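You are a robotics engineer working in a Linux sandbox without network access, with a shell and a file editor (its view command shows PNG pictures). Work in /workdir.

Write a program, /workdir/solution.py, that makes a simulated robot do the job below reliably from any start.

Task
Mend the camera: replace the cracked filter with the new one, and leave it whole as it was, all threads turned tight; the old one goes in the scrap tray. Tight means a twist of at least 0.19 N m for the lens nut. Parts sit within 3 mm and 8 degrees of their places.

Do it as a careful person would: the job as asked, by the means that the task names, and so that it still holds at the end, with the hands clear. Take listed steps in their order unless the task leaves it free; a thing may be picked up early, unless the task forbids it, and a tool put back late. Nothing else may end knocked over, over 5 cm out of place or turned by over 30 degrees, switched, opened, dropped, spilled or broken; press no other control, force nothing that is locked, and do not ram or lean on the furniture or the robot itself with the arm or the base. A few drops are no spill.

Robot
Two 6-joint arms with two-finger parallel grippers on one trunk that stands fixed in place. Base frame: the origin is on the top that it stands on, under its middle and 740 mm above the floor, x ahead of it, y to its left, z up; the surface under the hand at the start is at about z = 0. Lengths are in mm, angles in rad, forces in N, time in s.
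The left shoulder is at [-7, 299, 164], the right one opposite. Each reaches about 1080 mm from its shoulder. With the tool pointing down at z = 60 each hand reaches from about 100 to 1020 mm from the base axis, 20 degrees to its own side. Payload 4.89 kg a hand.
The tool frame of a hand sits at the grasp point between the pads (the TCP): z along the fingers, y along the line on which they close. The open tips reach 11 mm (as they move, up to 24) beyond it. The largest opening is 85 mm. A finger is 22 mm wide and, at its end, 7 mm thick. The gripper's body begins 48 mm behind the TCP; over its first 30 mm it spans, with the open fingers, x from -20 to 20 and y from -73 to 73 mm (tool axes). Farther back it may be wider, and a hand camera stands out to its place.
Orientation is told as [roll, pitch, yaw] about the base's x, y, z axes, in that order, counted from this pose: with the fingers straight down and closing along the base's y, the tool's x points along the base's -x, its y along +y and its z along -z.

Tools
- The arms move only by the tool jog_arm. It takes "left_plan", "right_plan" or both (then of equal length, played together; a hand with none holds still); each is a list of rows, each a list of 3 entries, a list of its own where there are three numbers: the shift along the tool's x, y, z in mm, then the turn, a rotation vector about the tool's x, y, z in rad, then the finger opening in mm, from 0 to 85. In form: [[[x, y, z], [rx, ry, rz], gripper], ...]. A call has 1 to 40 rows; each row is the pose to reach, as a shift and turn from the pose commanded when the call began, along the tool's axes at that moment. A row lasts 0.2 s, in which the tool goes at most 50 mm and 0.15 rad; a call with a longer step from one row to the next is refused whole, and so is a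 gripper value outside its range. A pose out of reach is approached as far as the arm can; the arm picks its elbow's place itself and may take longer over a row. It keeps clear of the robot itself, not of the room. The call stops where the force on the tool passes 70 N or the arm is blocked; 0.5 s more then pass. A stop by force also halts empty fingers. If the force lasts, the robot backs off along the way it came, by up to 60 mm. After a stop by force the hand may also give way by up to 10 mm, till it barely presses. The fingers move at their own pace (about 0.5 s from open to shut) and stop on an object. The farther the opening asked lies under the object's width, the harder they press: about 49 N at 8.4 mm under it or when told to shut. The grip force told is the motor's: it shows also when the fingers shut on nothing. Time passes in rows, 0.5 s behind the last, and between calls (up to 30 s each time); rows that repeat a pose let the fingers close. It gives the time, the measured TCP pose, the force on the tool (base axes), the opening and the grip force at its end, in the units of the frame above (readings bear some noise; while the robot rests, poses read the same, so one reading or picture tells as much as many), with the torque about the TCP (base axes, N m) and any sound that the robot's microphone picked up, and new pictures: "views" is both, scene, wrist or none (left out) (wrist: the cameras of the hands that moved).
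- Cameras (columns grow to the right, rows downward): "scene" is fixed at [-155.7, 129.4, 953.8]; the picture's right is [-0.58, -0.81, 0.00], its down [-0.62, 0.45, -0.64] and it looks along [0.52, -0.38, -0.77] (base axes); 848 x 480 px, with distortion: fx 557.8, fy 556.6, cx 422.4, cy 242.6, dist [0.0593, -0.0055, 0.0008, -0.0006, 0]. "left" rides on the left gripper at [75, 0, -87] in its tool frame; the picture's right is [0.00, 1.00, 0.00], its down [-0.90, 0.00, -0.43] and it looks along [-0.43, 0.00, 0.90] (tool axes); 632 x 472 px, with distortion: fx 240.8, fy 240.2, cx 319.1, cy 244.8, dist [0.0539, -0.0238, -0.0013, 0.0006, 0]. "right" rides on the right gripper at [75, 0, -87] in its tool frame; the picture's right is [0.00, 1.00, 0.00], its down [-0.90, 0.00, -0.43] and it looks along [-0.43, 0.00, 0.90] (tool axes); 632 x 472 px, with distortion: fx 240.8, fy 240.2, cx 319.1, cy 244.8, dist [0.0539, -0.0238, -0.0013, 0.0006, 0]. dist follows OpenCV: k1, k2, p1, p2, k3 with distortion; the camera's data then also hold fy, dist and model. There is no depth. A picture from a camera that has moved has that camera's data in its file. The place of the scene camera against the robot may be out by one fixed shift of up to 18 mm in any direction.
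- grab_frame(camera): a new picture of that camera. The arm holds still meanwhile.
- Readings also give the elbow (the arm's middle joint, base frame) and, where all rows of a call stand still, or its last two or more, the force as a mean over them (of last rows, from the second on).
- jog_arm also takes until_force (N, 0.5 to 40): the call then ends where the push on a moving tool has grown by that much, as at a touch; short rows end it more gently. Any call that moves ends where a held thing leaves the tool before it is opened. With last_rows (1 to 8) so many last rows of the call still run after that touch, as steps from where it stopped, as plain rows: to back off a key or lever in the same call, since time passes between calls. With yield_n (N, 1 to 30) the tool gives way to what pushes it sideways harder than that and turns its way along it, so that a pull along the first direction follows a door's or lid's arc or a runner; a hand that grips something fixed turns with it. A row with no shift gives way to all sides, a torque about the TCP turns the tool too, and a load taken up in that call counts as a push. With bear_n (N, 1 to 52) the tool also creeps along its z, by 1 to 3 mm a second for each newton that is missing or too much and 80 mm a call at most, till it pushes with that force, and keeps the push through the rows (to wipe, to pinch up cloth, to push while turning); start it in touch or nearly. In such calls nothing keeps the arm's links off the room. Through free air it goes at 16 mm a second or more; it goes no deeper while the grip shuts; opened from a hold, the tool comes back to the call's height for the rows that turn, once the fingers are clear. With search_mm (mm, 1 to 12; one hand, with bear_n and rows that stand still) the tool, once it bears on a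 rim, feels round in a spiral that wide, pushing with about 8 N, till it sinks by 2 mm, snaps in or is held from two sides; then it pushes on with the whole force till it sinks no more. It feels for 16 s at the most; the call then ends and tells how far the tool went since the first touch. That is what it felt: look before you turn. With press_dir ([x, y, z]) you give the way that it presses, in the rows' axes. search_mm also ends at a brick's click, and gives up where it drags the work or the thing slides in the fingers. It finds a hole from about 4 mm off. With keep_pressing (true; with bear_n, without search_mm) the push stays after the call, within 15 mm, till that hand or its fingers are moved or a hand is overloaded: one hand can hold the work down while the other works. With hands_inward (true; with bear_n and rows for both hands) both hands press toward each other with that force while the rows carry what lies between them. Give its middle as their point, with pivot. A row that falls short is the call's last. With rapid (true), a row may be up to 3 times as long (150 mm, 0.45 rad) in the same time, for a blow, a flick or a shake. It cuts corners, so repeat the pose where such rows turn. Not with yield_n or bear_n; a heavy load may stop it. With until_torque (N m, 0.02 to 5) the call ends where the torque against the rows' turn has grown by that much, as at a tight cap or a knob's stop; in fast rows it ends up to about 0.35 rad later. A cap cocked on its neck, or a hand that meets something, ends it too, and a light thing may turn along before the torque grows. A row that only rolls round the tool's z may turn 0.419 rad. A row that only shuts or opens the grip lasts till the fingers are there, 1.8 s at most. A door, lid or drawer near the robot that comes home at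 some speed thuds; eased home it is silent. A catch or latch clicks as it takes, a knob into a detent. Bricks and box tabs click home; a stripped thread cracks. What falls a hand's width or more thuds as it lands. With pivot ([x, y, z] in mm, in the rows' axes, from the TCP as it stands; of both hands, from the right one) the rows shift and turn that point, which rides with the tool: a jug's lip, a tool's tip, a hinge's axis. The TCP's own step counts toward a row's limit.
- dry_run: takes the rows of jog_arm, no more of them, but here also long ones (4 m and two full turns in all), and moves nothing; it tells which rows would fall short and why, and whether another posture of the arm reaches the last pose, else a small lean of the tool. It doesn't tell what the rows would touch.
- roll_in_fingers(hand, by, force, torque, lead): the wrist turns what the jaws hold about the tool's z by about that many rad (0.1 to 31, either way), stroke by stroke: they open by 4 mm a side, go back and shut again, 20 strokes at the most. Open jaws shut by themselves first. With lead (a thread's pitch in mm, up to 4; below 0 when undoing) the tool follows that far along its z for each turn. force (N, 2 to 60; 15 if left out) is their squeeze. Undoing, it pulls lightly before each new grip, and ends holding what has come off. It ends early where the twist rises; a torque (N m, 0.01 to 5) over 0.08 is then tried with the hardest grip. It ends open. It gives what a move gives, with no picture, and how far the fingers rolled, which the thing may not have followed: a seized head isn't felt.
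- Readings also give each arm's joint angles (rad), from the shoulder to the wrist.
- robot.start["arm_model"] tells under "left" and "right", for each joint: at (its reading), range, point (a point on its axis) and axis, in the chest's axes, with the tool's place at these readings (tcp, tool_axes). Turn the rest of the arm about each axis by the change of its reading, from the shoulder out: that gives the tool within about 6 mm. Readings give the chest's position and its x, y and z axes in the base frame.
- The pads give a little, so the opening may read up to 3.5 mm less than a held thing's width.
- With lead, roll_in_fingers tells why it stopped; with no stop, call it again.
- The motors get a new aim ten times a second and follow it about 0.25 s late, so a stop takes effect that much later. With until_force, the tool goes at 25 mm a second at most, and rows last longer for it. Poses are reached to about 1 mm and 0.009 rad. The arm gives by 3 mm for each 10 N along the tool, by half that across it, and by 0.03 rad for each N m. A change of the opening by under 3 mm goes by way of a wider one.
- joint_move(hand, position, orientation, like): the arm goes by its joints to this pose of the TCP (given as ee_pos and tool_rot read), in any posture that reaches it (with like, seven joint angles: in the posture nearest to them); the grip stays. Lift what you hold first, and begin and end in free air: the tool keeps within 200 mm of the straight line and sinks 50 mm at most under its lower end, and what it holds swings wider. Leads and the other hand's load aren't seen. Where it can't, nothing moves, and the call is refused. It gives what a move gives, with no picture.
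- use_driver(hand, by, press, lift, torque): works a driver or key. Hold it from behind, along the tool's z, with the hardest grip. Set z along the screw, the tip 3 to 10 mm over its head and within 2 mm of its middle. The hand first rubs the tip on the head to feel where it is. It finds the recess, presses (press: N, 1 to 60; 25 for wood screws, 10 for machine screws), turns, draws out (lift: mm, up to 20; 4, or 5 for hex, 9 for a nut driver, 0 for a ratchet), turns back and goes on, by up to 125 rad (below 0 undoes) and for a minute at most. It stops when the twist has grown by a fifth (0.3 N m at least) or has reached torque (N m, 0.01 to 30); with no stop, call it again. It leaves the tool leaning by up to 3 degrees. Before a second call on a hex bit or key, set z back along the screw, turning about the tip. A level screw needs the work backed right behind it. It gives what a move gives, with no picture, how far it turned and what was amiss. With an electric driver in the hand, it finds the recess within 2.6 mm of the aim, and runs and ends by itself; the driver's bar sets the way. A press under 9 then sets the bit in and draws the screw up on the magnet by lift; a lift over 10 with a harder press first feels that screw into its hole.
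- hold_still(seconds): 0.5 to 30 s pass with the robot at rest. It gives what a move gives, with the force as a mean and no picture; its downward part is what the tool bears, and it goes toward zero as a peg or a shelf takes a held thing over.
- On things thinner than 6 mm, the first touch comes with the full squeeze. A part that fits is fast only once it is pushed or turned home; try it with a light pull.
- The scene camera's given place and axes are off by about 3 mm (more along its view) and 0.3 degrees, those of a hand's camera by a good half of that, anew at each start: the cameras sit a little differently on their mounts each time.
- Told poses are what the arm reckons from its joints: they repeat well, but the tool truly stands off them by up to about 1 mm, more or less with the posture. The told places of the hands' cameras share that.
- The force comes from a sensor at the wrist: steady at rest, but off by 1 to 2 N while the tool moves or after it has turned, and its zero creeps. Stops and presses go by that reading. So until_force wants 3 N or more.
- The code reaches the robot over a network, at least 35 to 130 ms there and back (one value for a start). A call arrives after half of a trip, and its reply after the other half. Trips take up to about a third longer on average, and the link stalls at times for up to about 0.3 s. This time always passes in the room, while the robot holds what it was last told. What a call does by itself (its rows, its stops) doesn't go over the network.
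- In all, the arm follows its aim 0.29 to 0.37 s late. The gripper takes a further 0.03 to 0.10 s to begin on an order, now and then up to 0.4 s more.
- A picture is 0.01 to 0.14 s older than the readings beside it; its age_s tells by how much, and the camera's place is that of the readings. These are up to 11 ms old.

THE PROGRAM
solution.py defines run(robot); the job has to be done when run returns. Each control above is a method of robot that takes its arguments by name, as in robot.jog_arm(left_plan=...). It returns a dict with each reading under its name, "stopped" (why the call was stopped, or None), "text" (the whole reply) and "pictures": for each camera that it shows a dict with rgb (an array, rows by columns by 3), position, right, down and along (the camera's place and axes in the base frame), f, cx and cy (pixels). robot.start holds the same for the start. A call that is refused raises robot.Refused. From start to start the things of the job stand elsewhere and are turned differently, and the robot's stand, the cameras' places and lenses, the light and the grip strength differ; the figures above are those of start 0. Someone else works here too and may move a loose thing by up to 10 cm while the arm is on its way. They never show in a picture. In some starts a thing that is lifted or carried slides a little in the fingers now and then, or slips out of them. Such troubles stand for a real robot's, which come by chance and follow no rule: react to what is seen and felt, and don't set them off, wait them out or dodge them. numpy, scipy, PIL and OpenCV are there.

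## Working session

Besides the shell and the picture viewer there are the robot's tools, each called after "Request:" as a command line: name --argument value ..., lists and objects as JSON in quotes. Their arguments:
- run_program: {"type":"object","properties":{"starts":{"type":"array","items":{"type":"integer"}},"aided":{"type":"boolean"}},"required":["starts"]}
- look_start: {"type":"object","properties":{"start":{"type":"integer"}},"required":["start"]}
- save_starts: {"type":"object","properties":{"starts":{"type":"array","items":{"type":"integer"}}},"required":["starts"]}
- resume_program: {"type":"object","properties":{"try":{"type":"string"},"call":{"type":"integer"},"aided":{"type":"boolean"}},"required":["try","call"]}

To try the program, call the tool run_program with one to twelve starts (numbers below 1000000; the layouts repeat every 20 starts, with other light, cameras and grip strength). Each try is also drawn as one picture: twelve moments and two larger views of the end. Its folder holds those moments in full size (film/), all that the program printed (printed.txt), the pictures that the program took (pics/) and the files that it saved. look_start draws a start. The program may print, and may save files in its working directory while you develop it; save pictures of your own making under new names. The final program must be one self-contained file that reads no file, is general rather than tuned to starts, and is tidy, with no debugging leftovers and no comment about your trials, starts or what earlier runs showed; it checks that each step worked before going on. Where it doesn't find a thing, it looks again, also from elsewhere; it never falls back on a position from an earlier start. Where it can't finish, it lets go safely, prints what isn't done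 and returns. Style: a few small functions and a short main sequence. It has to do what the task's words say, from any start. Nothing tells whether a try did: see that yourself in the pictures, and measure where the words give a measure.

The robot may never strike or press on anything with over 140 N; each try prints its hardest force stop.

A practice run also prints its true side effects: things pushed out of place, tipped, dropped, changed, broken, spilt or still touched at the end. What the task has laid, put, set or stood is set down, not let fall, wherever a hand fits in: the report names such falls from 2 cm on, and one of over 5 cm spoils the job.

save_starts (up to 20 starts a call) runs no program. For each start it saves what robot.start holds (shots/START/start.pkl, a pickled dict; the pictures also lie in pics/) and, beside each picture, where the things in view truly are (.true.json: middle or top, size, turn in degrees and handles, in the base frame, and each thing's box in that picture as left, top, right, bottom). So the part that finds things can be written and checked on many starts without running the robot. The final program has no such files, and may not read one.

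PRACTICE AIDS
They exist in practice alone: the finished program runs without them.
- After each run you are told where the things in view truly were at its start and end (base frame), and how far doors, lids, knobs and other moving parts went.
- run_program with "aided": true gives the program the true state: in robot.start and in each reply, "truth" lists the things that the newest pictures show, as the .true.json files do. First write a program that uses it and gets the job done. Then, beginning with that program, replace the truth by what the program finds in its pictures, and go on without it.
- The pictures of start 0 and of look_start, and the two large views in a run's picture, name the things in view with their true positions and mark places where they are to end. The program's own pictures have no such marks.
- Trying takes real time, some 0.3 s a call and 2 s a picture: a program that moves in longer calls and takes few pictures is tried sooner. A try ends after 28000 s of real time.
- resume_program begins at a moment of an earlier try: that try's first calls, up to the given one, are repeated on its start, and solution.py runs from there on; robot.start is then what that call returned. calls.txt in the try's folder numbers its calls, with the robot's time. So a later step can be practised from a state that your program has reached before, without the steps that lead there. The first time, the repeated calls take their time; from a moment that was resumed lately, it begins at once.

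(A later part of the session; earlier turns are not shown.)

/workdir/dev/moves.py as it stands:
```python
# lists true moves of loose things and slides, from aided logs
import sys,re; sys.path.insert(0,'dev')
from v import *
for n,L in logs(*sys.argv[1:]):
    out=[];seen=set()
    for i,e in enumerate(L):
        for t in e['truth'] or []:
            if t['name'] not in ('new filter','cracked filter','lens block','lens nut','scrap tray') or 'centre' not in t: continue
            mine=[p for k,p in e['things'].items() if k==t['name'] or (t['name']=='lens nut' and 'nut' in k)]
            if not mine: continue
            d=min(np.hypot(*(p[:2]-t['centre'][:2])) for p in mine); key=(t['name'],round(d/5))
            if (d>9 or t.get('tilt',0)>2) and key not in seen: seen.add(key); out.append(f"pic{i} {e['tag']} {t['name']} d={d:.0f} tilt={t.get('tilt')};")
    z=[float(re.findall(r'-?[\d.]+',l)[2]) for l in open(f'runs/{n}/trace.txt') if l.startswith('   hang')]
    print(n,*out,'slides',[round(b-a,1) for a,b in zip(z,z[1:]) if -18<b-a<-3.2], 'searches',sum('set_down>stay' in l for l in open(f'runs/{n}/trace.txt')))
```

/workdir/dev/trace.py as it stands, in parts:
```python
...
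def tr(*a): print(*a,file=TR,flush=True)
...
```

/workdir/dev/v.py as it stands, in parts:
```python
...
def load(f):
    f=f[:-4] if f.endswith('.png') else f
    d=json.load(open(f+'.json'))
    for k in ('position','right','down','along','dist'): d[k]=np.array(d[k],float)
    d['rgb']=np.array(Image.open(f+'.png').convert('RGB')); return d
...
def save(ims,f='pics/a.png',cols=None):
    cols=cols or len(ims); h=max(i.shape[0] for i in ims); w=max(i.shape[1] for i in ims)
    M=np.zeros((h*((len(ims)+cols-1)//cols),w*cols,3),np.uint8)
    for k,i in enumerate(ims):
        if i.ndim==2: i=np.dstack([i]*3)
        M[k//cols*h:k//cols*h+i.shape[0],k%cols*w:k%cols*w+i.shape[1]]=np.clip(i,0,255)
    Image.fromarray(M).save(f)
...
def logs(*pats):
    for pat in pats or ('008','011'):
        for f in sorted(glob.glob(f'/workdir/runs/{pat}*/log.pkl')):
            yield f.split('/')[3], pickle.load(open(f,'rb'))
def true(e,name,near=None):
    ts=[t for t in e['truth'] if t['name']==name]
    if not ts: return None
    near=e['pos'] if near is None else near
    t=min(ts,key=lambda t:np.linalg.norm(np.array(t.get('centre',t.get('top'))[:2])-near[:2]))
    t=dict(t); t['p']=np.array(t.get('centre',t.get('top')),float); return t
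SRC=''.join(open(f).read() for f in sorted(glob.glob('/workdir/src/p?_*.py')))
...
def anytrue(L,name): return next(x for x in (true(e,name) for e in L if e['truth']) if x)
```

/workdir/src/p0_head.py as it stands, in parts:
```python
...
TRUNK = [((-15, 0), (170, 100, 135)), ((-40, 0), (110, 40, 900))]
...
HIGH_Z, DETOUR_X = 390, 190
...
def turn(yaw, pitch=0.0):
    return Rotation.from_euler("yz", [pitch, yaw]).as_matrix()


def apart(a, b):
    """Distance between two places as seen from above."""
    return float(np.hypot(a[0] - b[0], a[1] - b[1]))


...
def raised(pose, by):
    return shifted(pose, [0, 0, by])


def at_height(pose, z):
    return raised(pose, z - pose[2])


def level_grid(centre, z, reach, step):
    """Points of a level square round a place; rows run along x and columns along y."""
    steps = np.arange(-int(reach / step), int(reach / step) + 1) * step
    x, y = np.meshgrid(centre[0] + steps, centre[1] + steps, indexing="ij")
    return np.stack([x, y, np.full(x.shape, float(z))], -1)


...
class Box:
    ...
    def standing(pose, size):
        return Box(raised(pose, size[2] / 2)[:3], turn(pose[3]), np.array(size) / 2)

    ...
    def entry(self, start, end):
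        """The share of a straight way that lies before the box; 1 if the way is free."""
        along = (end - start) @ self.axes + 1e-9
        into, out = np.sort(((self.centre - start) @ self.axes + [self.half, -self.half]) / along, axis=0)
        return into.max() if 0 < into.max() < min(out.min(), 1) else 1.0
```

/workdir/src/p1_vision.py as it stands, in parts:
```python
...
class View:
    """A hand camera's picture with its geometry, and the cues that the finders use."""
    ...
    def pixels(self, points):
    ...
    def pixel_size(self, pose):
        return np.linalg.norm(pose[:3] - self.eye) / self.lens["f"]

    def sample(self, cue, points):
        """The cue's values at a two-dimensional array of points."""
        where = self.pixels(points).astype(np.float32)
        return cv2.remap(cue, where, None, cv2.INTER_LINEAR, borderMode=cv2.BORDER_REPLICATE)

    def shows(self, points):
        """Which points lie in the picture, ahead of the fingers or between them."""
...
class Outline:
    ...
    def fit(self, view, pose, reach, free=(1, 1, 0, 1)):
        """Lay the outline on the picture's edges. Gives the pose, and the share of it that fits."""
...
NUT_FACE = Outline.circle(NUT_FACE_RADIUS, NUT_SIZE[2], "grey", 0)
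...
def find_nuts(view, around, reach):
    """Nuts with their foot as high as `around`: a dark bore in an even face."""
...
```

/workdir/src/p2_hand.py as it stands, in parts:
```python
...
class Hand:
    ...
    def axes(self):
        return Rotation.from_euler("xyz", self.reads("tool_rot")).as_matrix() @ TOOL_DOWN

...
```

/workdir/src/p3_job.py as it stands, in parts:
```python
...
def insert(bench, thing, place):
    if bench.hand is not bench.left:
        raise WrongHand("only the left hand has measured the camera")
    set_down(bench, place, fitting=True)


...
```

Request:
run_program --starts '[13,20,21,42,24,25,26,27,28,29,30,31]' --aided true

```text
start 13: the program ran to its end; ended at 999 s after 279 calls; force stops 0; side effects: none; picture: runs/013_start13/film.png
truly, at the start (base frame, mm): new filter middle [280.0, -229.0, 7.0], turned -59.0 degrees; lens block middle [230.0, -15.0, 89.0], turned -90.0 degrees; lens nut middle [230.0, 41.0, 88.0], turned -90.0 degrees; lens nut middle [230.0, -71.0, 88.0], turned -90.0 degrees; scrap tray top [230.0, -335.0, 4.0], turned -90.0 degrees; leaflet middle [489.0, -114.0, 133.0], turned -87.0 degrees; notebook middle [510.0, -485.0, 7.0], turned -83.0 degrees
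truly, at the end (base frame, mm): lens block middle [230.0, -15.0, 89.0], turned -90.0 degrees; lens nut middle [230.0, 41.0, 88.0], turned -156.0 degrees; lens nut middle [230.0, -71.0, 88.0], turned 97.0 degrees; cracked filter middle [230.0, -335.0, 11.0], turned -120.0 degrees; scrap tray top [230.0, -335.0, 4.0], turned -90.0 degrees; leaflet middle [489.0, -114.0, 133.0], turned -87.0 degrees; scrap tray middle [230.0, -335.0, 11.0], turned -90.0 degrees
The lens block: it slipped out of the fingers.
The camera is mended.

start 20: the program ran to its end; ended at 988 s after 256 calls; force stops 0; side effects: none; picture: runs/013_start20/film.png
truly, at the start (base frame, mm): new filter middle [175.0, -89.0, 7.0], turned -114.0 degrees; lens block middle [280.0, -65.0, 89.0], turned -90.0 degrees; lens nut middle [280.0, -9.0, 88.0], turned -90.0 degrees; lens nut middle [280.0, -121.0, 88.0], turned -90.0 degrees; scrap tray top [280.0, -385.0, 4.0], turned -90.0 degrees; leaflet middle [545.0, -15.0, 133.0], turned -86.0 degrees; notebook middle [560.0, -535.0, 7.0], turned -83.0 degrees; masking tape middle [575.0, -800.0, 13.0], turned -90.0 degrees
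truly, at the end (base frame, mm): lens block middle [280.0, -65.0, 89.0], turned -90.0 degrees; lens nut middle [280.0, -9.0, 88.0], turned 175.0 degrees; lens nut middle [280.0, -121.0, 88.0], turned 169.0 degrees; cracked filter middle [280.0, -386.0, 11.0], turned -90.0 degrees; scrap tray top [280.0, -385.0, 4.0], turned -90.0 degrees; leaflet middle [545.0, -15.0, 133.0], turned -86.0 degrees; scrap tray middle [280.0, -385.0, 11.0], turned -90.0 degrees
The camera is mended.

start 21: the program ran to its end; ended at 726 s after 230 calls; force stops 0; side effects: none; picture: runs/013_start21/film.png
truly, at the start (base frame, mm): new filter middle [100.0, -39.0, 7.0], turned 66.0 degrees; lens block middle [130.0, 135.0, 89.0], turned -90.0 degrees; lens nut middle [130.0, 191.0, 88.0], turned -90.0 degrees; lens nut middle [130.0, 79.0, 88.0], turned -90.0 degrees; scrap tray top [142.0, -142.0, 4.0], turned 78.0 degrees; leaflet middle [372.0, 39.0, 133.0], turned -100.0 degrees; parts bin middle [420.0, 635.0, 63.0], turned -90.0 degrees
truly, at the end (base frame, mm): new filter middle [100.0, -39.0, 7.0], turned 66.0 degrees; lens block middle [238.0, 75.0, 30.0], turned -90.0 degrees; lens nut middle [250.0, 182.0, 8.0], turned -165.0 degrees; lens nut middle [214.0, -21.0, 8.0], turned -155.0 degrees; cracked filter middle [143.0, -142.0, 11.0], turned -90.0 degrees; scrap tray top [142.0, -142.0, 4.0], turned 78.0 degrees; scrap tray middle [142.0, -142.0, 11.0], turned 78.0 degrees; leaflet middle [372.0, 39.0, 133.0], turned -100.0 degrees; parts bin middle [420.0, 635.0, 63.0], turned -90.0 degrees
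The new filter: this hand cannot get at it.
The new filter: this hand cannot get at it.
The new filter: this hand cannot get at it.
The new filter: this hand cannot get at it.
The new filter: this hand cannot get at it.
The new filter: this hand cannot get at it.
The new filter: this hand cannot get at it.
The new filter: this hand cannot get at it.
Giving up: too many tries with the new filter. Not done: new filter, put in place; lens block, put in place; left nut, screw tight; right nut, screw tight

start 42: the program ran to its end; ended at 1031 s after 260 calls; force stops 0; side effects: none; picture: runs/013_start42/film.png
truly, at the start (base frame, mm): new filter middle [28.0, -283.0, 7.0], turned 84.0 degrees; lens block middle [130.0, -65.0, 89.0], turned -90.0 degrees; lens nut middle [130.0, -9.0, 88.0], turned -90.0 degrees; lens nut middle [130.0, -121.0, 88.0], turned -90.0 degrees; scrap tray top [143.0, -258.0, 4.0], turned 163.0 degrees; leaflet middle [375.0, 53.0, 133.0], turned -96.0 degrees; notebook middle [410.0, -535.0, 7.0], turned -83.0 degrees; masking tape middle [425.0, -800.0, 13.0], turned -90.0 degrees
truly, at the end (base frame, mm): lens block middle [130.0, -66.0, 89.0], turned -90.0 degrees; lens nut middle [130.0, -9.0, 88.0], turned -33.0 degrees; lens nut middle [130.0, -121.0, 88.0], turned -53.0 degrees; cracked filter middle [143.0, -258.0, 11.0], turned -90.0 degrees; scrap tray top [143.0, -258.0, 4.0], turned 163.0 degrees; scrap tray middle [143.0, -258.0, 11.0], turned 163.0 degrees; leaflet middle [375.0, 53.0, 133.0], turned -96.0 degrees; vision chip case middle [15.0, -960.0, 9.0], turned -6.0 degrees
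The camera is mended.

start 24: the program ran to its end; ended at 1002 s after 260 calls; force stops 0; side effects: none; picture: runs/013_start24/film.png
truly, at the start (base frame, mm): new filter middle [291.0, -77.0, 7.0], turned 50.0 degrees; lens block middle [180.0, 85.0, 89.0], turned -90.0 degrees; lens nut middle [180.0, 141.0, 88.0], turned -90.0 degrees; lens nut middle [180.0, 29.0, 88.0], turned -90.0 degrees; scrap tray top [146.0, -212.0, 4.0], turned 68.0 degrees; leaflet middle [432.0, 186.0, 133.0], turned -87.0 degrees; notebook middle [460.0, -385.0, 7.0], turned -83.0 degrees; parts bin middle [470.0, 585.0, 63.0], turned -90.0 degrees
truly, at the end (base frame, mm): lens block middle [180.0, 85.0, 89.0], turned -90.0 degrees; lens nut middle [180.0, 141.0, 88.0], turned -173.0 degrees; lens nut middle [180.0, 29.0, 88.0], turned 135.0 degrees; cracked filter middle [146.0, -212.0, 11.0], turned -90.0 degrees; scrap tray top [146.0, -212.0, 4.0], turned 68.0 degrees; scrap tray middle [146.0, -212.0, 11.0], turned 68.0 degrees; leaflet middle [432.0, 186.0, 133.0], turned -87.0 degrees; white mailer left front ear middle [-68.0, -1004.0, 2.0], turned to -0.0 degrees (shut 90.0, open 0.0); white mailer left inner wall middle [20.0, -929.0, 2.0], turned to 0.0 degrees (shut 90.0, open 0.0); white mailer left wall top middle [20.0, -962.0, 2.0], turned to 0.0 degrees (shut 90.0, open 0.0); vision chip case middle [65.0, -810.0, 9.0], turned -6.0 degrees; white mailer left outer wall middle [20.0, -996.0, 2.0], turned to -0.0 degrees (shut 90.0, open 0.0)
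truly, parts that move: white mailer left inner wall turns from 90 (shut) to 0 (open) degrees: 0 at the start, 0 to 0 on the way, 0 at the end; white mailer left wall top turns from 90 (shut) to 0 (open) degrees: 0 at the start, 0 to 0 on the way, 0 at the end; white mailer left outer wall turns from 90 (shut) to 0 (open) degrees: -0 at the start, -0 to -0 on the way, -0 at the end; white mailer left front ear turns from 90 (shut) to 0 (open) degrees: -0 at the start, -0 to -0 on the way, -0 at the end
The camera is mended.

start 25: the program ran to its end; ended at 730 s after 232 calls; force stops 0; side effects: none; picture: runs/013_start25/film.png
truly, at the start (base frame, mm): new filter middle [81.0, -69.0, 7.0], turned -21.0 degrees; lens block middle [180.0, 35.0, 89.0], turned -90.0 degrees; lens nut middle [180.0, 91.0, 88.0], turned -90.0 degrees; lens nut middle [180.0, -21.0, 88.0], turned -90.0 degrees; scrap tray top [156.0, -194.0, 4.0], turned -37.0 degrees; leaflet middle [379.0, 134.0, 133.0], turned -89.0 degrees; notebook middle [460.0, -435.0, 7.0], turned -83.0 degrees
truly, at the end (base frame, mm): new filter middle [81.0, -69.0, 7.0], turned -21.0 degrees; lens block middle [85.0, 131.0, 30.0], turned -120.0 degrees; lens nut middle [239.0, -121.0, 8.0], turned -97.0 degrees; lens nut middle [239.0, -277.0, 8.0], turned -31.0 degrees; cracked filter middle [157.0, -194.0, 11.0], turned -90.0 degrees; scrap tray top [156.0, -194.0, 4.0], turned -37.0 degrees; scrap tray middle [156.0, -194.0, 11.0], turned -37.0 degrees; leaflet middle [379.0, 134.0, 133.0], turned -89.0 degrees
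truly, parts that move: white mailer left inner wall turns from 90 (shut) to 0 (open) degrees: 0 at the start, 0 to 0 on the way, 0 at the end; white mailer left front ear turns from 90 (shut) to 0 (open) degrees: -0 at the start, -0 to -0 on the way, -0 at the end; white mailer left wall top turns from 90 (shut) to 0 (open) degrees: 0 at the start, 0 to 0 on the way, 0 at the end
The new filter: this hand cannot get at it.
The new filter: this hand cannot get at it.
The new filter: this hand cannot get at it.
The new filter: this hand cannot get at it.
The new filter: this hand cannot get at it.
The new filter: this hand cannot get at it.
The new filter: this hand cannot get at it.
The new filter: this hand cannot get at it.
Giving up: too many tries with the new filter. Not done: new filter, put in place; lens block, put in place; left nut, screw tight; right nut, screw tight

start 26: the program ran to its end; ended at 992 s after 269 calls; force stops 0; side effects: none; picture: runs/013_start26/film.png
truly, at the start (base frame, mm): new filter middle [225.0, -70.0, 7.0], turned 173.0 degrees; lens block middle [280.0, 85.0, 89.0], turned -90.0 degrees; lens nut middle [280.0, 141.0, 88.0], turned -90.0 degrees; lens nut middle [280.0, 29.0, 88.0], turned -90.0 degrees; scrap tray top [316.0, -189.0, 4.0], turned 134.0 degrees; leaflet middle [506.0, 189.0, 133.0], turned -79.0 degrees; notebook middle [560.0, -385.0, 7.0], turned -83.0 degrees; scrap tray middle [316.0, -189.0, 11.0], turned 134.0 degrees; parts bin middle [570.0, 585.0, 63.0], turned -90.0 degrees
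truly, at the end (base frame, mm): lens block middle [280.0, 85.0, 89.0], turned -90.0 degrees; lens nut middle [280.0, 141.0, 88.0], turned -110.0 degrees; lens nut middle [280.0, 29.0, 88.0], turned -160.0 degrees; cracked filter middle [317.0, -189.0, 11.0], turned -90.0 degrees; scrap tray top [316.0, -189.0, 4.0], turned 134.0 degrees; scrap tray middle [316.0, -189.0, 11.0], turned 134.0 degrees; leaflet middle [506.0, 189.0, 133.0], turned -79.0 degrees; white mailer left front ear middle [32.0, -1004.0, 2.0], turned to -0.0 degrees (shut 90.0, open 0.0)
truly, parts that move: white mailer left front ear turns from 90 (shut) to 0 (open) degrees: -0 at the start, -0 to -0 on the way, -0 at the end
The left nut: it is no longer where it was seen.
The camera is mended.

start 27: the program ran to its end; ended at 998 s after 263 calls; force stops 0; side effects: none; picture: runs/013_start27/film.png
truly, at the start (base frame, mm): new filter middle [219.0, 15.0, 7.0], turned 172.0 degrees; lens block middle [330.0, 135.0, 89.0], turned -90.0 degrees; lens nut middle [330.0, 191.0, 88.0], turned -90.0 degrees; lens nut middle [330.0, 79.0, 88.0], turned -90.0 degrees; scrap tray top [310.0, -150.0, 4.0], turned -164.0 degrees; leaflet middle [588.0, 167.0, 133.0], turned -94.0 degrees; notebook middle [610.0, -335.0, 7.0], turned -83.0 degrees; scrap tray middle [310.0, -150.0, 11.0], turned -164.0 degrees; parts bin middle [620.0, 635.0, 63.0], turned -90.0 degrees
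truly, at the end (base frame, mm): lens block middle [330.0, 135.0, 89.0], turned -90.0 degrees; lens nut middle [330.0, 191.0, 88.0], turned -94.0 degrees; lens nut middle [330.0, 79.0, 88.0], turned -144.0 degrees; cracked filter middle [311.0, -150.0, 11.0], turned -90.0 degrees; scrap tray top [310.0, -150.0, 4.0], turned -164.0 degrees; leaflet middle [588.0, 167.0, 133.0], turned -94.0 degrees; scrap tray middle [310.0, -150.0, 11.0], turned -164.0 degrees
truly, parts that move: white mailer left lid wing turns from 90 (shut) to 0 (open) degrees: 0 at the start, 0 to 0 on the way, 0 at the end
The camera is mended.

start 28: the program ran to its end; ended at 1182 s after 350 calls; force stops 0; side effects: none; picture: runs/013_start28/film.png
truly, at the start (base frame, mm): new filter middle [150.0, -75.0, 7.0], turned 103.0 degrees; lens block middle [180.0, 85.0, 89.0], turned -90.0 degrees; lens nut middle [180.0, 141.0, 88.0], turned -90.0 degrees; lens nut middle [180.0, 29.0, 88.0], turned -90.0 degrees; scrap tray top [180.0, -235.0, 4.0], turned -90.0 degrees; leaflet middle [412.0, 128.0, 133.0], turned -89.0 degrees; notebook middle [460.0, -385.0, 7.0], turned -83.0 degrees; parts bin middle [470.0, 585.0, 63.0], turned -90.0 degrees
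truly, at the end (base frame, mm): lens block middle [180.0, 84.0, 89.0], turned -90.0 degrees; lens nut middle [180.0, 141.0, 88.0], turned 75.0 degrees; lens nut middle [180.0, 29.0, 88.0], turned -152.0 degrees; cracked filter middle [180.0, -235.0, 11.0], turned -90.0 degrees; scrap tray top [180.0, -235.0, 4.0], turned -90.0 degrees; leaflet middle [412.0, 128.0, 133.0], turned -89.0 degrees; scrap tray middle [180.0, -235.0, 11.0], turned -90.0 degrees; white mailer left front ear middle [-68.0, -1004.0, 2.0], turned to -0.0 degrees (shut 90.0, open 0.0); white mailer left inner wall middle [20.0, -929.0, 2.0], turned to 0.0 degrees (shut 90.0, open 0.0); vision chip case middle [65.0, -810.0, 9.0], turned -6.0 degrees; white mailer left wall top middle [20.0, -962.0, 2.0], turned to 0.0 degrees (shut 90.0, open 0.0); white mailer left outer wall middle [20.0, -996.0, 2.0], turned to -0.0 degrees (shut 90.0, open 0.0)
truly, parts that move: white mailer left inner wall turns from 90 (shut) to 0 (open) degrees: 0 at the start, 0 to 0 on the way, 0 at the end; white mailer left wall top turns from 90 (shut) to 0 (open) degrees: 0 at the start, 0 to 0 on the way, 0 at the end; white mailer left outer wall turns from 90 (shut) to 0 (open) degrees: -0 at the start, -0 to -0 on the way, -0 at the end; white mailer left front ear turns from 90 (shut) to 0 (open) degrees: -0 at the start, -0 to -0 on the way, -0 at the end
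The left nut: it is no longer where it was seen.
The left nut: it is no longer where it was seen.
The left nut: it is no longer where it was seen.
The left nut: this hand cannot get at it.
The left nut: this hand cannot get at it.
The left nut: this hand cannot get at it.
The left nut: only the left hand has measured the camera.
The camera is mended.

start 29: the program ran to its end; ended at 946 s after 455 calls; force stops 0; side effects: none; picture: runs/013_start29/film.png
truly, at the start (base frame, mm): new filter middle [395.0, -190.0, 7.0], turned -89.0 degrees; lens block middle [280.0, -15.0, 89.0], turned -90.0 degrees; lens nut middle [280.0, 41.0, 88.0], turned -90.0 degrees; lens nut middle [280.0, -71.0, 88.0], turned -90.0 degrees; scrap tray top [280.0, -335.0, 4.0], turned -90.0 degrees; leaflet middle [562.0, -108.0, 133.0], turned -94.0 degrees; notebook middle [560.0, -485.0, 7.0], turned -83.0 degrees; masking tape middle [575.0, -750.0, 13.0], turned -90.0 degrees
truly, at the end (base frame, mm): 
The left nut: it slipped out of the fingers.
The left nut: it does not come to rest at the right height.
The left nut: it does not come to rest at the right height.
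The left nut: it does not come to rest at the right height.
The left nut: it does not come to rest at the right height.
The left nut: it does not come to rest at the right height.
The left nut: it does not come to rest at the right height.
The left nut: it does not come to rest at the right height.
The left nut: it does not come to rest at the right height.
Giving up: too many tries with the left nut. Not done: left nut, screw tight; right nut, screw tight

start 30: the program ran to its end; ended at 989 s after 265 calls; force stops 0; side effects: none; picture: runs/013_start30/film.png
truly, at the start (base frame, mm): new filter middle [378.0, 103.0, 7.0], turned -154.0 degrees; lens block middle [280.0, 85.0, 89.0], turned -90.0 degrees; lens nut middle [280.0, 141.0, 88.0], turned -90.0 degrees; lens nut middle [280.0, 29.0, 88.0], turned -90.0 degrees; scrap tray top [280.0, -235.0, 4.0], turned -90.0 degrees; leaflet middle [540.0, 69.0, 133.0], turned -90.0 degrees; parts bin middle [570.0, 585.0, 63.0], turned -90.0 degrees; notebook middle [560.0, -385.0, 7.0], turned -83.0 degrees; scrap tray middle [280.0, -235.0, 11.0], turned -90.0 degrees
truly, at the end (base frame, mm): lens block middle [280.0, 85.0, 89.0], turned -90.0 degrees; lens nut middle [280.0, 141.0, 88.0], turned -143.0 degrees; lens nut middle [280.0, 29.0, 88.0], turned -173.0 degrees; cracked filter middle [281.0, -235.0, 11.0], turned -90.0 degrees; scrap tray top [280.0, -235.0, 4.0], turned -90.0 degrees; leaflet middle [540.0, 69.0, 133.0], turned -90.0 degrees; scrap tray middle [280.0, -235.0, 11.0], turned -90.0 degrees; white mailer left front ear middle [32.0, -1004.0, 2.0], turned to -0.0 degrees (shut 90.0, open 0.0)
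truly, parts that move: white mailer left front ear turns from 90 (shut) to 0 (open) degrees: -0 at the start, -0 to -0 on the way, -0 at the end
The camera is mended.

start 31: the program ran to its end; ended at 985 s after 271 calls; force stops 0; side effects: none; picture: runs/013_start31/film.png
truly, at the start (base frame, mm): new filter middle [168.0, 31.0, 7.0], turned 171.0 degrees; lens block middle [280.0, 85.0, 89.0], turned -90.0 degrees; lens nut middle [280.0, 141.0, 88.0], turned -90.0 degrees; lens nut middle [280.0, 29.0, 88.0], turned -90.0 degrees; scrap tray top [285.0, -168.0, 4.0], turned -90.0 degrees; leaflet middle [551.0, -41.0, 133.0], turned -97.0 degrees; notebook middle [560.0, -385.0, 7.0], turned -83.0 degrees; scrap tray middle [285.0, -168.0, 11.0], turned -90.0 degrees
truly, at the end (base frame, mm): lens block middle [280.0, 84.0, 89.0], turned -91.0 degrees; lens nut middle [280.0, 141.0, 88.0], turned -150.0 degrees; lens nut middle [280.0, 29.0, 88.0], turned -174.0 degrees; cracked filter middle [285.0, -169.0, 11.0], turned -100.0 degrees; scrap tray top [285.0, -168.0, 4.0], turned -90.0 degrees; scrap tray middle [285.0, -168.0, 11.0], turned -90.0 degrees; leaflet middle [551.0, -41.0, 133.0], turned -97.0 degrees; white mailer left front ear middle [32.0, -1004.0, 2.0], turned to -0.0 degrees (shut 90.0, open 0.0)
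truly, parts that move: white mailer left inner wall turns from 90 (shut) to 0 (open) degrees: 0 at the start, 0 to 0 on the way, 0 at the end; white mailer left front ear turns from 90 (shut) to 0 (open) degrees: -0 at the start, -0 to -0 on the way, -0 at the end
The camera is mended.
```

```bash
cd /workdir; python3 dev/moves.py 013 | cut -c1-420; cat > dev/tr.sh <<'E'
#!/bin/bash
# tr.sh run from-pattern skip count : compact trace
awk "/$2/,0" /workdir/runs/$1/trace.txt | tail -n +$3 | head -$4 | sed -E 's/>look>look>stay/>LOOK/; s/travel>go/tr/; s/F \[([-0-9.]+), ([-0-9.]+), /F[/; s/ T [-0-9.]+//; s/stopped in row/row/; s/\(left hand\)//; s/, /,/g' | cut -c1-150
E
chmod +x dev/tr.sh; grep -n -B6 -A1 let_go runs/013_start13/trace.txt | head -8 | cut -c1-200; dev/tr.sh 013_start29 "STEP left nut screw" 8 40
```

```text
013_start13 pic22 locate lens block d=63 tilt=0; pic24 pick lens nut d=74 tilt=0; slides [] searches 2
013_start20 slides [] searches 0
013_start21 slides [] searches 0
013_start24 slides [] searches 0
013_start25 slides [] searches 0
013_start26 pic42 pick lens nut d=74 tilt=0; slides [] searches 0
013_start27 slides [] searches 0
013_start28 pic42 pick lens nut d=70 tilt=0; slides [] searches 0
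013_start29 pic14 locate lens nut d=80 tilt=180; pic15 pick lens nut d=1 tilt=180; slides [] searches 0
013_start30 slides [] searches 0
013_start31 slides [] searches 0
013_start42 slides [] searches 0
106-99 take>pick>look>look>stay l 483.2 [230.3, -14.9, 110.3] [-0.002, 0.007] F [-0.7, 0.5, -1.1] T 0.02 w 36.0 47.0    PIC21
107-   fit pick [230.08 -15.05  59.06   0.  ] 1.0
108-   hang [ -0.218  -0.149 -51.243  -0.003]
109-100 take>go l 485.2 [229.9, -15.5, 134.0] [-0.002, 0.007] F [0.7, 0.3, -2.0] T -0.05 w 36.0 46.9    
110-101 put_aside>set_down>travel>go l 487.1 [229.8, -15.2, 179.1] [0.007, 0.007] F [0.8, 0.6, -2.5] T -0.02 w 36.0 47.4    
111-102 put_aside>set_down>travel>go l 489.6 [97.6, -206.6, 178.3] [-0.002, -0.002] F [0.9, -0.1, -0.2] T -0.02 w 27.7 0.0   stopped in row 7 (left hand): the held thing left the tool; the comman 
112:103 let_go l 490.7 [97.7, -206.5, 178.3] [-0.002, -0.002] F [1.1, 0.3, -0.2] T -0.02 w 27.7 0.0    
113-105 take>locate>travel>go l 492.1 [97.5, -206.2, 247.4] [-0.002, -0.002] F [1.1, 0.4, -0.1] T -0.01 w 49.7 0.1    
212 take>pick>creep>go l 623.1 [436.9,139.7,25.8] [0.0,-0.004] F[0.2] w 39.9 0.1    
213 take>pick>hold>set_fingers>stay l 624.8 [436.9,139.7,25.8] [0.0,0.005] F[0.1] w 24.8 39.2    
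   hang [ -0.11    0.134 -25.8     0.   ]
214 take>pick>LOOK l 625.7 [436.9,139.7,25.8] [0.0,0.005] F[0.0] w 24.8 39.4    PIC47
   fit pick [436.57 139.88   0.     0.  ] 0.78
   hang [ -0.327   0.18  -25.8     0.   ]
215 take>go l 627.6 [436.7,139.6,49.4] [-0.003,0.007] F[-1.4] w 24.8 39.0    
216 screw_tight>insert>set_down>tr l 629.1 [436.6,140.6,146.2] [0.005,0.007] F[-1.4] w 24.8 39.1    
217 screw_tight>insert>set_down>tr l 631.0 [280.7,40.8,145.3] [0.0,0.007] F[-0.7] w 24.8 38.7    
218 screw_tight>insert>set_down>note_slide>LOOK l 631.8 [281.1,40.9,145.3] [0.0,0.007] F[-1.0] w 24.8 38.9    PIC48
   hang [ -0.327   0.18  -25.753   0.   ]
219 screw_tight>insert>set_down>go l 633.0 [280.0,40.3,138.6] [-0.005,-0.002] F[-0.6] w 24.8 39.4    
220 screw_tight>insert>set_down>go l 634.0 [280.5,39.3,137.2] [0.0,0.007] F[-0.3] w 24.8 39.1    
221 screw_tight>insert>set_down>go l 635.1 [280.9,40.8,138.1] [0.007,0.007] F[-0.7] w 24.8 38.8    
222 screw_tight>insert>set_down l 638.3 [280.8,40.5,106.2] [-0.005,0.007] F[1.0] w 24.8 38.9   row 12 : the force on the tool changed by as muc 
223 screw_tight>insert>set_down>go l 639.3 [280.9,40.5,132.4] [0.002,0.007] F[-0.2] w 24.8 39.0    
224 let_go>put_aside>set_down>tr l 641.0 [280.5,40.7,147.2] [-0.004,0.007] F[-0.5] w 24.8 38.8    
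225 let_go>put_aside>set_down>tr l 642.7 [305.2,152.4,146.9] [0.007,0.525] F[-1.1] w 24.8 38.5    
226 let_go>put_aside>set_down>tr l 643.9 [305.8,152.5,60.2] [-0.002,0.523] F[-0.6] w 24.8 39.2    
227 let_go>put_aside>set_down>note_slide>LOOK l 644.8 [305.8,152.5,60.2] [-0.002,0.523] F[-0.6] w 24.8 39.1    PIC49
   hang [ -0.327   0.18  -25.807   0.   ]
228 let_go>put_aside>set_down>go l 645.9 [304.2,152.8,51.4] [0.0,0.523] F[-0.9] w 24.8 38.9    
229 let_go>put_aside>set_down>go l 647.0 [305.8,152.6,52.4] [-0.002,0.524] F[-0.7] w 24.8 38.5    
230 let_go>put_aside>set_down>go l 648.0 [304.7,152.0,51.1] [0.0,0.524] F[-0.8] w 24.8 39.0    
231 let_go>put_aside>set_down l 650.8 [304.9,152.6,26.1] [0.0,0.524] F[0.8] w 24.8 38.9   row 11 : the force on the tool changed by as muc 
232 let_go>put_aside>set_down>release>set_fingers>stay l 651.8 [304.8,152.6,26.0] [0.0,0.524] F[0.1] w 36.0 0.0    
233 let_go>put_aside>confirm>go l 653.1 [304.7,152.6,73.8] [0.0,0.525] F[-0.4] w 36.0 0.0    
234 let_go>put_aside>confirm>LOOK l 653.9 [304.8,152.5,73.7] [0.0,0.524] F[-0.6] w 36.0 0.1    PIC50
   fit confirm [304.83 152.36   0.     0.52] 1.0
235 let_go l 655.4 [304.7,152.4,170.2] [0.0,0.525] F[-0.5] w 36.0 0.0    
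237 take>locate>tr l 657.3 [305.4,152.7,169.9] [0.0,-0.005] F[0.6] w 39.9 0.1    
238 take>locate>tr l 658.4 [304.7,152.4,136.6] [0.0,0.003] F[0.3] w 39.9 0.0    
239 take>locate>LOOK l 659.2 [304.7,152.4,136.6] [0.0,0.003] F[0.4] w 39.9 0.0    PIC51
241 take>pick>tr l 661.0 [305.3,152.2,71.0] [0.003,0.003] F[0.8] w 39.9 0.1    
242 take>pick>LOOK l 661.9 [305.3,152.2,71.0] [0.003,0.003] F[0.5] w 39.9 0.0    PIC52
243 take>pick>go l 663.0 [305.3,152.6,67.9] [0.0,-0.005] F[0.8] w 39.9 0.1    
244 take>pick>creep>go l 665.7 [305.2,152.3,25.7] [0.0,0.004] F[0.5] w 39.9 0.0    
245 take>pick>hold>set_fingers>stay l 667.3 [305.1,152.2,25.8] [-0.002,0.004] F[0.3] w 24.8 38.8    
   hang [ -0.024   0.153 -25.8     0.   ]
246 take>pick>LOOK l 668.2 [305.1,152.2,25.8] [-0.002,0.004] F[0.3] w 24.8 38.8    PIC53
```

```bash
cd /workdir && cat >> dev/v.py <<'E'
SRC+='''
V=lambda e: View(e['pic'],e['pos'],e['axes'],e['width'],e['mount'])
def draw(im,v,boxes,k=1,col=(255,255,0)):
    for b in boxes:
        S=2*np.indices((2,2,2)).reshape(3,-1).T-1
        for s in S:
            for t in S:
                if np.abs(s-t).sum()==2:
                    P=b.centre+(np.linspace(s,t,60)*b.half)@b.axes.T; q=(P-v.eye)@v.axes; P=P[(q[:,2]>10)&(np.hypot(q[:,0],q[:,1])<1.7*q[:,2])]
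                    if len(P)>1: cv2.polylines(im,[((v.pixels(P)+.5)*k).astype(np.int32)],False,col,1)
    return im
'''
E
cat > dev/s1.py <<'E'
import sys; sys.path.insert(0,'dev')
from v import *
exec(SRC)
ims=[]
B=[Box.standing([*p,0,0],s) for p,s in TRUNK]
for pat,idx in (('013_start25',[8,10,12]),('013_start21',[8]),('013_start42',[12]),('013_start31',[32])):
  for n,L in logs(pat):
    for i in idx:
        e=L[i]; v=V(e); print(v.eye)
        ims.append(draw((255*(e['pic']['rgb']/255.)**.6).astype(np.uint8),v,B))
save(ims,cols=3)
E
python3 dev/s1.py
```

```text
[176.92 -39.42 263.24]
[ 104.5   33.5  237.5]
[ 179.12  107.23  262.55]
[ 127.85   59.07  263.35]
[ 132.69   13.63  262.75]
[ 129.02   96.98  160.51]
```

View /workdir/pics/a.png

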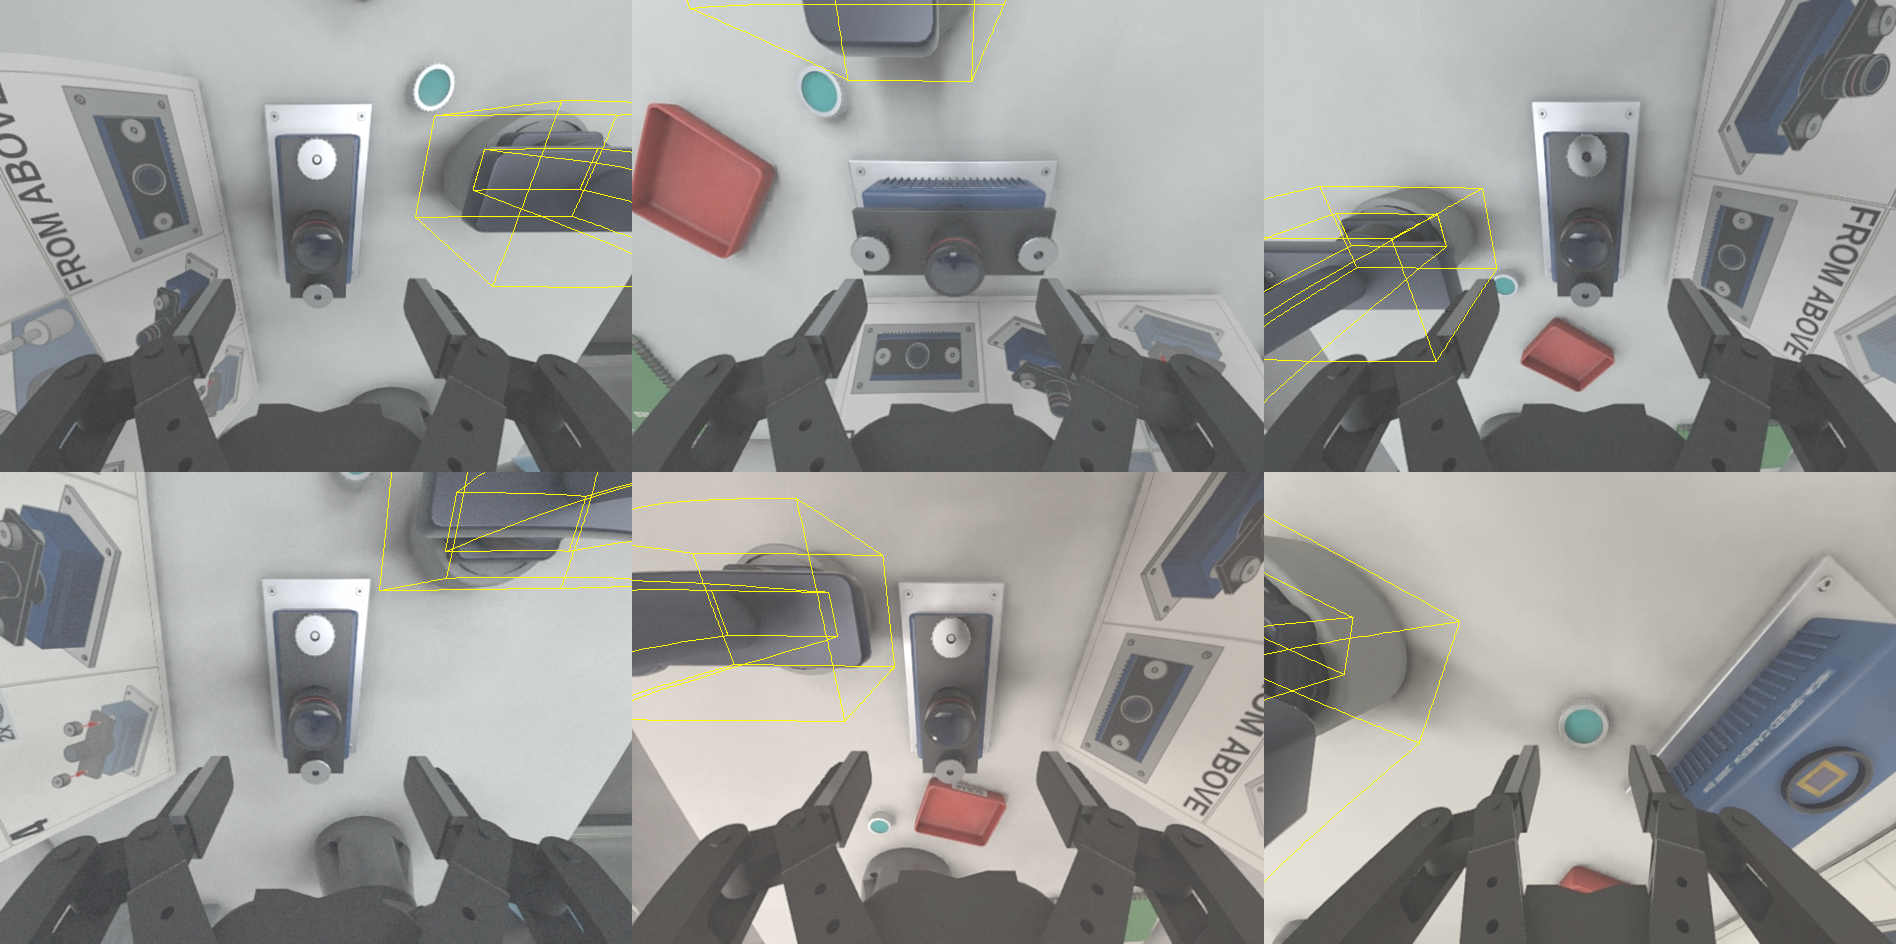

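```bash
cd /workdir && cat > dev/s1.py <<'E'
import sys; sys.path.insert(0,'dev')
from v import *
exec(SRC)
ims=[]
B=[Box.standing([-18,0,0,0],(160,58,130)),Box.standing([0,0,0,0],(96,44,25)),Box.standing([0,0,0,0],(72,72,25)),Box.standing([0,0,0,0],(44,96,25))]
for pat,idx in (('013_start25',[8,10,12]),('013_start21',[8]),('013_start42',[12,10])):
  for n,L in logs(pat):
    for i in idx:
        e=L[i]; v=V(e)
        im=cv2.resize((255*(e['pic']['rgb']/255.)**.6).astype(np.uint8),None,fx=1.5,fy=1.5)
        draw(im,v,B[:1],1.5); draw(im,v,B[1:],1.5,(0,255,0)); draw(im,v,[Box.standing([-40,0,130,0],(110,40,900))],1.5,(255,0,0))
        u,w=(v.pixels(np.array([20,0,70.]))*1.5).astype(int); u=np.clip(u-200,0,948-400); w=np.clip(w-170,0,708-340)
        ims.append(im[w:w+340,u:u+400])
save(ims,cols=3)
E
python3 dev/s1.py
```

```text
(no output)
```

View /workdir/pics/a.png

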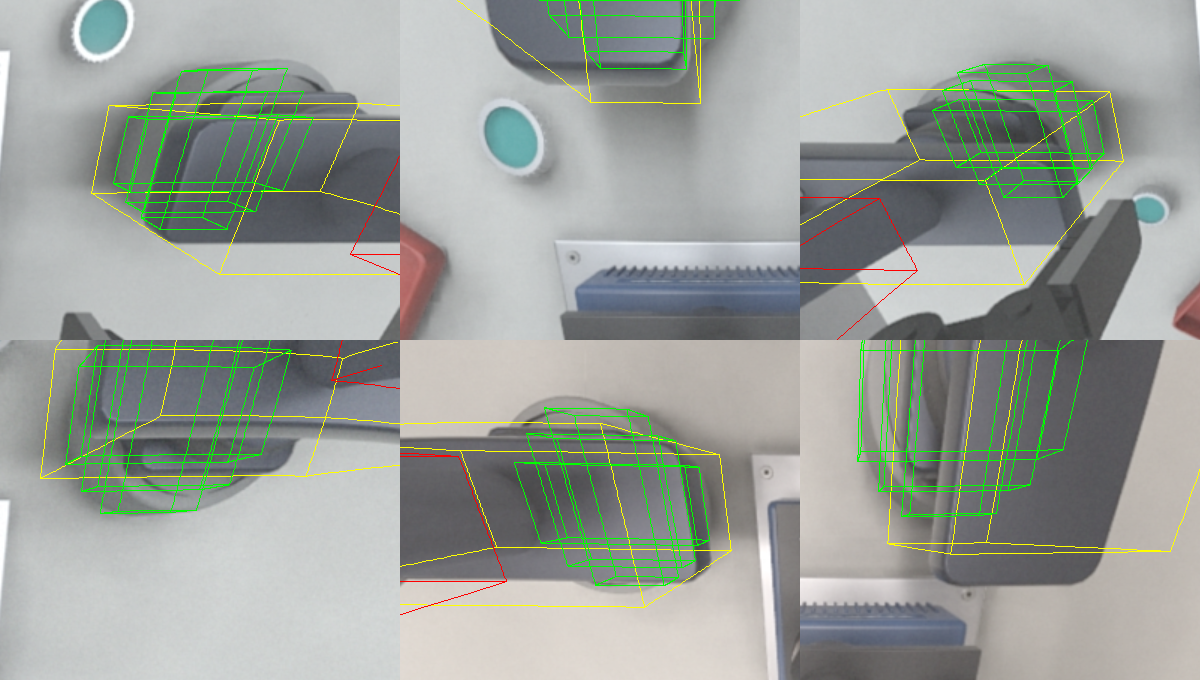

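```bash
cd /workdir && cat > dev/s1.py <<'E'
import sys; sys.path.insert(0,'dev')
from v import *
exec(SRC)
xs=np.arange(-60,91,5);ys=np.arange(-70,71,5);zs=np.arange(5,300,10)
P=np.stack(np.meshgrid(xs,ys,zs,indexing='ij'),-1).astype(float); Q=P.reshape(len(xs),-1,3)
free=np.zeros(Q.shape[:2])
for n,L in logs('013_start2[1458]','013_start42','012_start19'):
    for e in L[8:]:
        v=V(e); q=(Q-v.eye)@v.axes
        free+=v.shows(Q)&(q[...,2]>20)&(v.sample(cv2.erode(v.grey,None),Q)>0.62)&(v.sample(v.blue,Q)<0.06)
occ=(free<3).reshape(P.shape[:3])
for k in (0,1,2,3,4,5,6,7,8,9,10,11,12,14,16,20):
    o=occ[:,:,k]; print(zs[k],'front',xs[o.any(1)].max(),' halfwidth at x=',[(int(x),int(np.abs(ys[o[i]]).max())) for i,x in enumerate(xs) if o[i].any() and x in(-40,-20,0,20,30,40,50,60)])
E
python3 dev/s1.py; dev/tr.sh 013_start28 "STEP left nut screw" 1 60 | grep -E "LOOK|DRY" | head -14
```

```text
5 front 65  halfwidth at x= [(-40, 20), (-20, 15), (0, 15), (20, 45), (30, 45), (40, 35), (50, 25), (60, 20)]
15 front 60  halfwidth at x= [(-40, 20), (-20, 15), (0, 20), (20, 45), (30, 45), (40, 40), (50, 20), (60, 15)]
25 front 55  halfwidth at x= [(-40, 25), (-20, 25), (0, 25), (20, 45), (30, 40), (40, 40), (50, 15)]
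35 front 50  halfwidth at x= [(-40, 25), (-20, 30), (0, 35), (20, 45), (30, 40), (40, 40), (50, 35)]
45 front 55  halfwidth at x= [(-40, 25), (-20, 35), (0, 35), (20, 35), (30, 40), (40, 40), (50, 35)]
55 front 60  halfwidth at x= [(-40, 25), (-20, 35), (0, 35), (20, 35), (30, 35), (40, 35), (50, 30), (60, 25)]
65 front 65  halfwidth at x= [(-40, 15), (-20, 35), (0, 35), (20, 35), (30, 35), (40, 35), (50, 30), (60, 30)]
75 front 65  halfwidth at x= [(-40, 20), (-20, 30), (0, 35), (20, 35), (30, 35), (40, 30), (50, 30), (60, 10)]
85 front 70  halfwidth at x= [(-40, 25), (-20, 30), (0, 30), (20, 30), (30, 30), (40, 25), (50, 25), (60, 20)]
95 front 70  halfwidth at x= [(-40, 25), (-20, 25), (0, 30), (20, 30), (30, 30), (40, 30), (50, 25), (60, 25)]
105 front 70  halfwidth at x= [(-40, 25), (-20, 25), (0, 25), (20, 25), (30, 25), (40, 25), (50, 25), (60, 25)]
115 front 70  halfwidth at x= [(-40, 35), (-20, 20), (0, 20), (20, 15), (30, 15), (40, 15), (50, 15), (60, 15)]
125 front 65  halfwidth at x= [(-40, 70), (-20, 25), (0, 15), (20, 10), (30, 10), (40, 5), (50, 5), (60, 10)]
145 front 5  halfwidth at x= [(-40, 70), (-20, 35), (0, 10)]
165 front 15  halfwidth at x= [(-40, 70), (-20, 50), (0, 45)]
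205 front 35  halfwidth at x= [(-40, 70), (-20, 70), (0, 65), (20, 55), (30, 50)]
189 take>locate>LOOK l 625.7 [263.1,-71.0,137.1] [0.002,0.0] F[0.7] w 40.0 0.2    PIC41
192 take>pick>LOOK l 628.7 [264.1,-71.3,70.6] [-0.002,-0.002] F[0.5] w 40.0 0.0    PIC42
196 take>locate>LOOK l 632.9 [263.2,-71.3,136.0] [0.0,0.004] F[-0.3] w 40.0 0.1    PIC43
200 take>pick>LOOK l 638.6 [144.8,-3.7,78.5] [0.002,1.045] F[2.2] w 40.0 0.1    PIC44
205 take>locate>LOOK l 645.7 [143.8,-3.7,144.4] [0.007,0.003] F[0.9] w 40.0 0.0    PIC45
209 take>pick>LOOK l 653.5 [135.1,2.6,79.2] [0.001,-2.619] F[-2.8] w 40.0 0.2    PIC46
214 take>locate>LOOK l 661.9 [135.9,3.0,143.9] [0.0,-0.524] F[0.1] w 40.0 0.0    PIC47
217 take>locate>LOOK l 665.1 [135.7,2.6,299.8] [0.002,-0.524] F[-1.6] w 40.0 0.1    PIC48
229 take>locate>LOOK r 688.5 [335.1,-118.5,136.1] [0.0,-0.003] F[-0.5] w 40.0 0.1    PIC49
241 take>locate>LOOK l 712.1 [335.8,-116.3,136.6] [-0.002,0.002] F[0.0] w 40.0 0.0    PIC50
253 take>locate>LOOK r 735.8 [335.5,-117.3,136.2] [0.004,0.007] F[-0.2] w 40.0 0.0    PIC51
```

```bash
cd /workdir && cat > dev/t5.py <<'E'
import sys; sys.path.insert(0,'dev')
from v import *
exec(SRC)
F=[]
for n,L in logs('012','013'):
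    S=pickle.load(open(f'runs/{n}/states.pkl','rb'))[0]; t=anytrue(L,'leaflet'); a=np.radians(t['yaw']+90)
    fixed=[Box(*b) for b in S['fixed']]; lf=fixed[4]; d=(lf.centre-27*lf.axes[:,0]-t['p'])@turn(a)
    print(n[9:],d[[0,2]].round(),'ends',round(d[1]-lf.half[1]),round(d[1]+lf.half[1]),round(np.degrees(np.arctan2(-lf.axes[0,1],lf.axes[1,1])-a)),S['camera'][:2]-anytrue(L,'lens block')['p'][:2],round(np.degrees(S['camera'][3]),2))
    for i,e in enumerate(L):
        if e['tag'] not in('locate','pick') or e['load']: continue
        v=V(e)
        for z in (0,58,80):
            for p in find_nuts(v,[*e['pos'][:2],z,0],220):
                if lf.entry(v.eye,raised(p,15)[:3])<1: continue
                t=true(e,'lens nut',p); ok=t is not None and apart(t['p'],p)<6 and abs(t['p'][2]-7.5-z)<5
                g=v.sample(v.grey,level_grid(p,z+15,11,1.)); R=np.linalg.norm(level_grid((0,0),0,11,1),axis=-1)
                face=g[(R>5.5)&(R<10.5)]; f=NUT_FACE.fit(v,p,1.2)
                gr=HIGH_Z*(1-min(b.entry(at_height(p,HIGH_Z)[:3],at_height(p,0)[:3]) for b in fixed[:7]))
                plaus=(abs(gr-z)<10 or (z==80 and abs(gr-58)<1)) and all(b.entry(v.eye,raised(p,25)[:3])>.97 for b in fixed)
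                if plaus: F.append([ok,z,v.pixel_size(p),g[R<2.6].mean()/face.mean(),face.std()/face.mean(),face.mean(),f[1],apart(f[0],p),int(n[9:]),i,t['tilt'] if ok else 0,apart(v.eye,p)/(v.eye[2]-z-15)])
F=np.array(F); np.save('dev/F.npy',F)
for name,m in (('true table',(F[:,0]==1)&(F[:,1]==0)&(F[:,10]<10)),('true upside',(F[:,0]==1)&(F[:,10]>10)),('true seated',(F[:,0]==1)&(F[:,1]>0)),('false table',(F[:,0]==0)&(F[:,1]==0)),('false up',(F[:,0]==0)&(F[:,1]>0))):
    print(name,m.sum(),'px,bore,std,face,share,off'); print(np.percentile(F[m][:,2:8],[0,5,50,95,100],axis=0))
E
python3 dev/t5.py
```

```text
13 [-26.  -1.] ends -219 209 -1 [ 0.24 -0.16] 0.32
18 [-26.  -1.] ends -221 218 1 [-0.49  0.29] -0.0
19 [-25.  -1.] ends -223 197 -1 [ 0.24  0.32] 0.04
3 [-23.  -1.] ends -219 213 0 [ 0.25 -0.32] -0.13
13 [-25.  -1.] ends -221 200 -1 [ 0.3  -0.05] 0.31
20 [-22.  -1.] ends -224 216 0 [ 0.03  0.08] -0.05
21 [-20.  -1.] ends -220 204 0 [ 0.9  -0.39] -0.11
24 [-23.  -1.] ends -208 213 1 [ 0.21 -0.44] 0.05
25 [-26.  -1.] ends -201 219 0 [ 0.27 -0.09] 0.04
26 [-26.  -1.] ends -201 222 1 [-0.13  0.05] 0.16
27 [-31.  -1.] ends -219 220 0 [-0.61  0.17] -0.38
28 [-24.  -1.] ends -227 219 1 [-0.1   0.26] -0.13
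29 [-19.  -1.] ends -223 198 1 [ 0.76 -0.67] 0.38
30 [-24.  -1.] ends -224 204 0 [-0.55  0.48] -0.34
31 [-25.  -1.] ends -221 220 0 [-0.17  0.02] -0.03
42 [-22.  -1.] ends -208 219 0 [ 0.02  0.02] -0.23
true table 224 px,bore,std,face,share,off
[[ 0.66  0.19  0.    0.43  0.33  0.02]
 [ 0.72  0.34  0.01  0.63  0.59  0.12]
 [ 1.23  0.48  0.02  0.75  0.82  0.47]
 [ 1.87  0.6   0.05  1.03  1.    1.55]
 [ 2.05  0.73  0.17  1.74  1.    1.94]]
true upside 14 px,bore,std,face,share,off
[[ 0.73  0.43  0.06  0.66  0.56  1.21]
 [ 0.73  0.44  0.06  0.66  0.58  1.27]
 [ 0.85  0.47  0.07  0.74  0.73  1.51]
 [ 1.04  0.56  0.09  0.76  0.9   2.31]
 [ 1.13  0.6   0.09  0.76  0.93  3.3 ]]
true seated 46 px,bore,std,face,share,off
[[ 0.96  0.43  0.01  0.71  0.78  0.02]
 [ 0.96  0.45  0.01  0.72  0.85  0.04]
 [ 0.98  0.54  0.02  0.75  0.93  0.22]
 [ 1.09  0.61  0.04  0.79  0.98  0.53]
 [ 1.1   0.62  0.05  0.8   1.    0.55]]
false table 395 px,bore,std,face,share,off
[[ 0.69  0.41  0.01  0.29  0.13  0.1 ]
 [ 0.79  0.55  0.02  0.33  0.21  0.49]
 [ 1.18  0.75  0.06  0.86  0.36  1.59]
 [ 1.68  0.83  0.16  1.23  0.53  2.99]
 [ 1.9   0.87  0.38  1.64  0.93  4.55]]
false up 53 px,bore,std,face,share,off
[[ 0.39  0.41  0.01  0.29  0.15  0.04]
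 [ 0.42  0.44  0.01  0.33  0.19  0.21]
 [ 1.18  0.64  0.2   0.5   0.35  1.33]
 [ 1.74  1.01  0.5   0.8   0.55  3.14]
 [ 1.74  1.48  0.54  0.81  0.9   3.95]]
```

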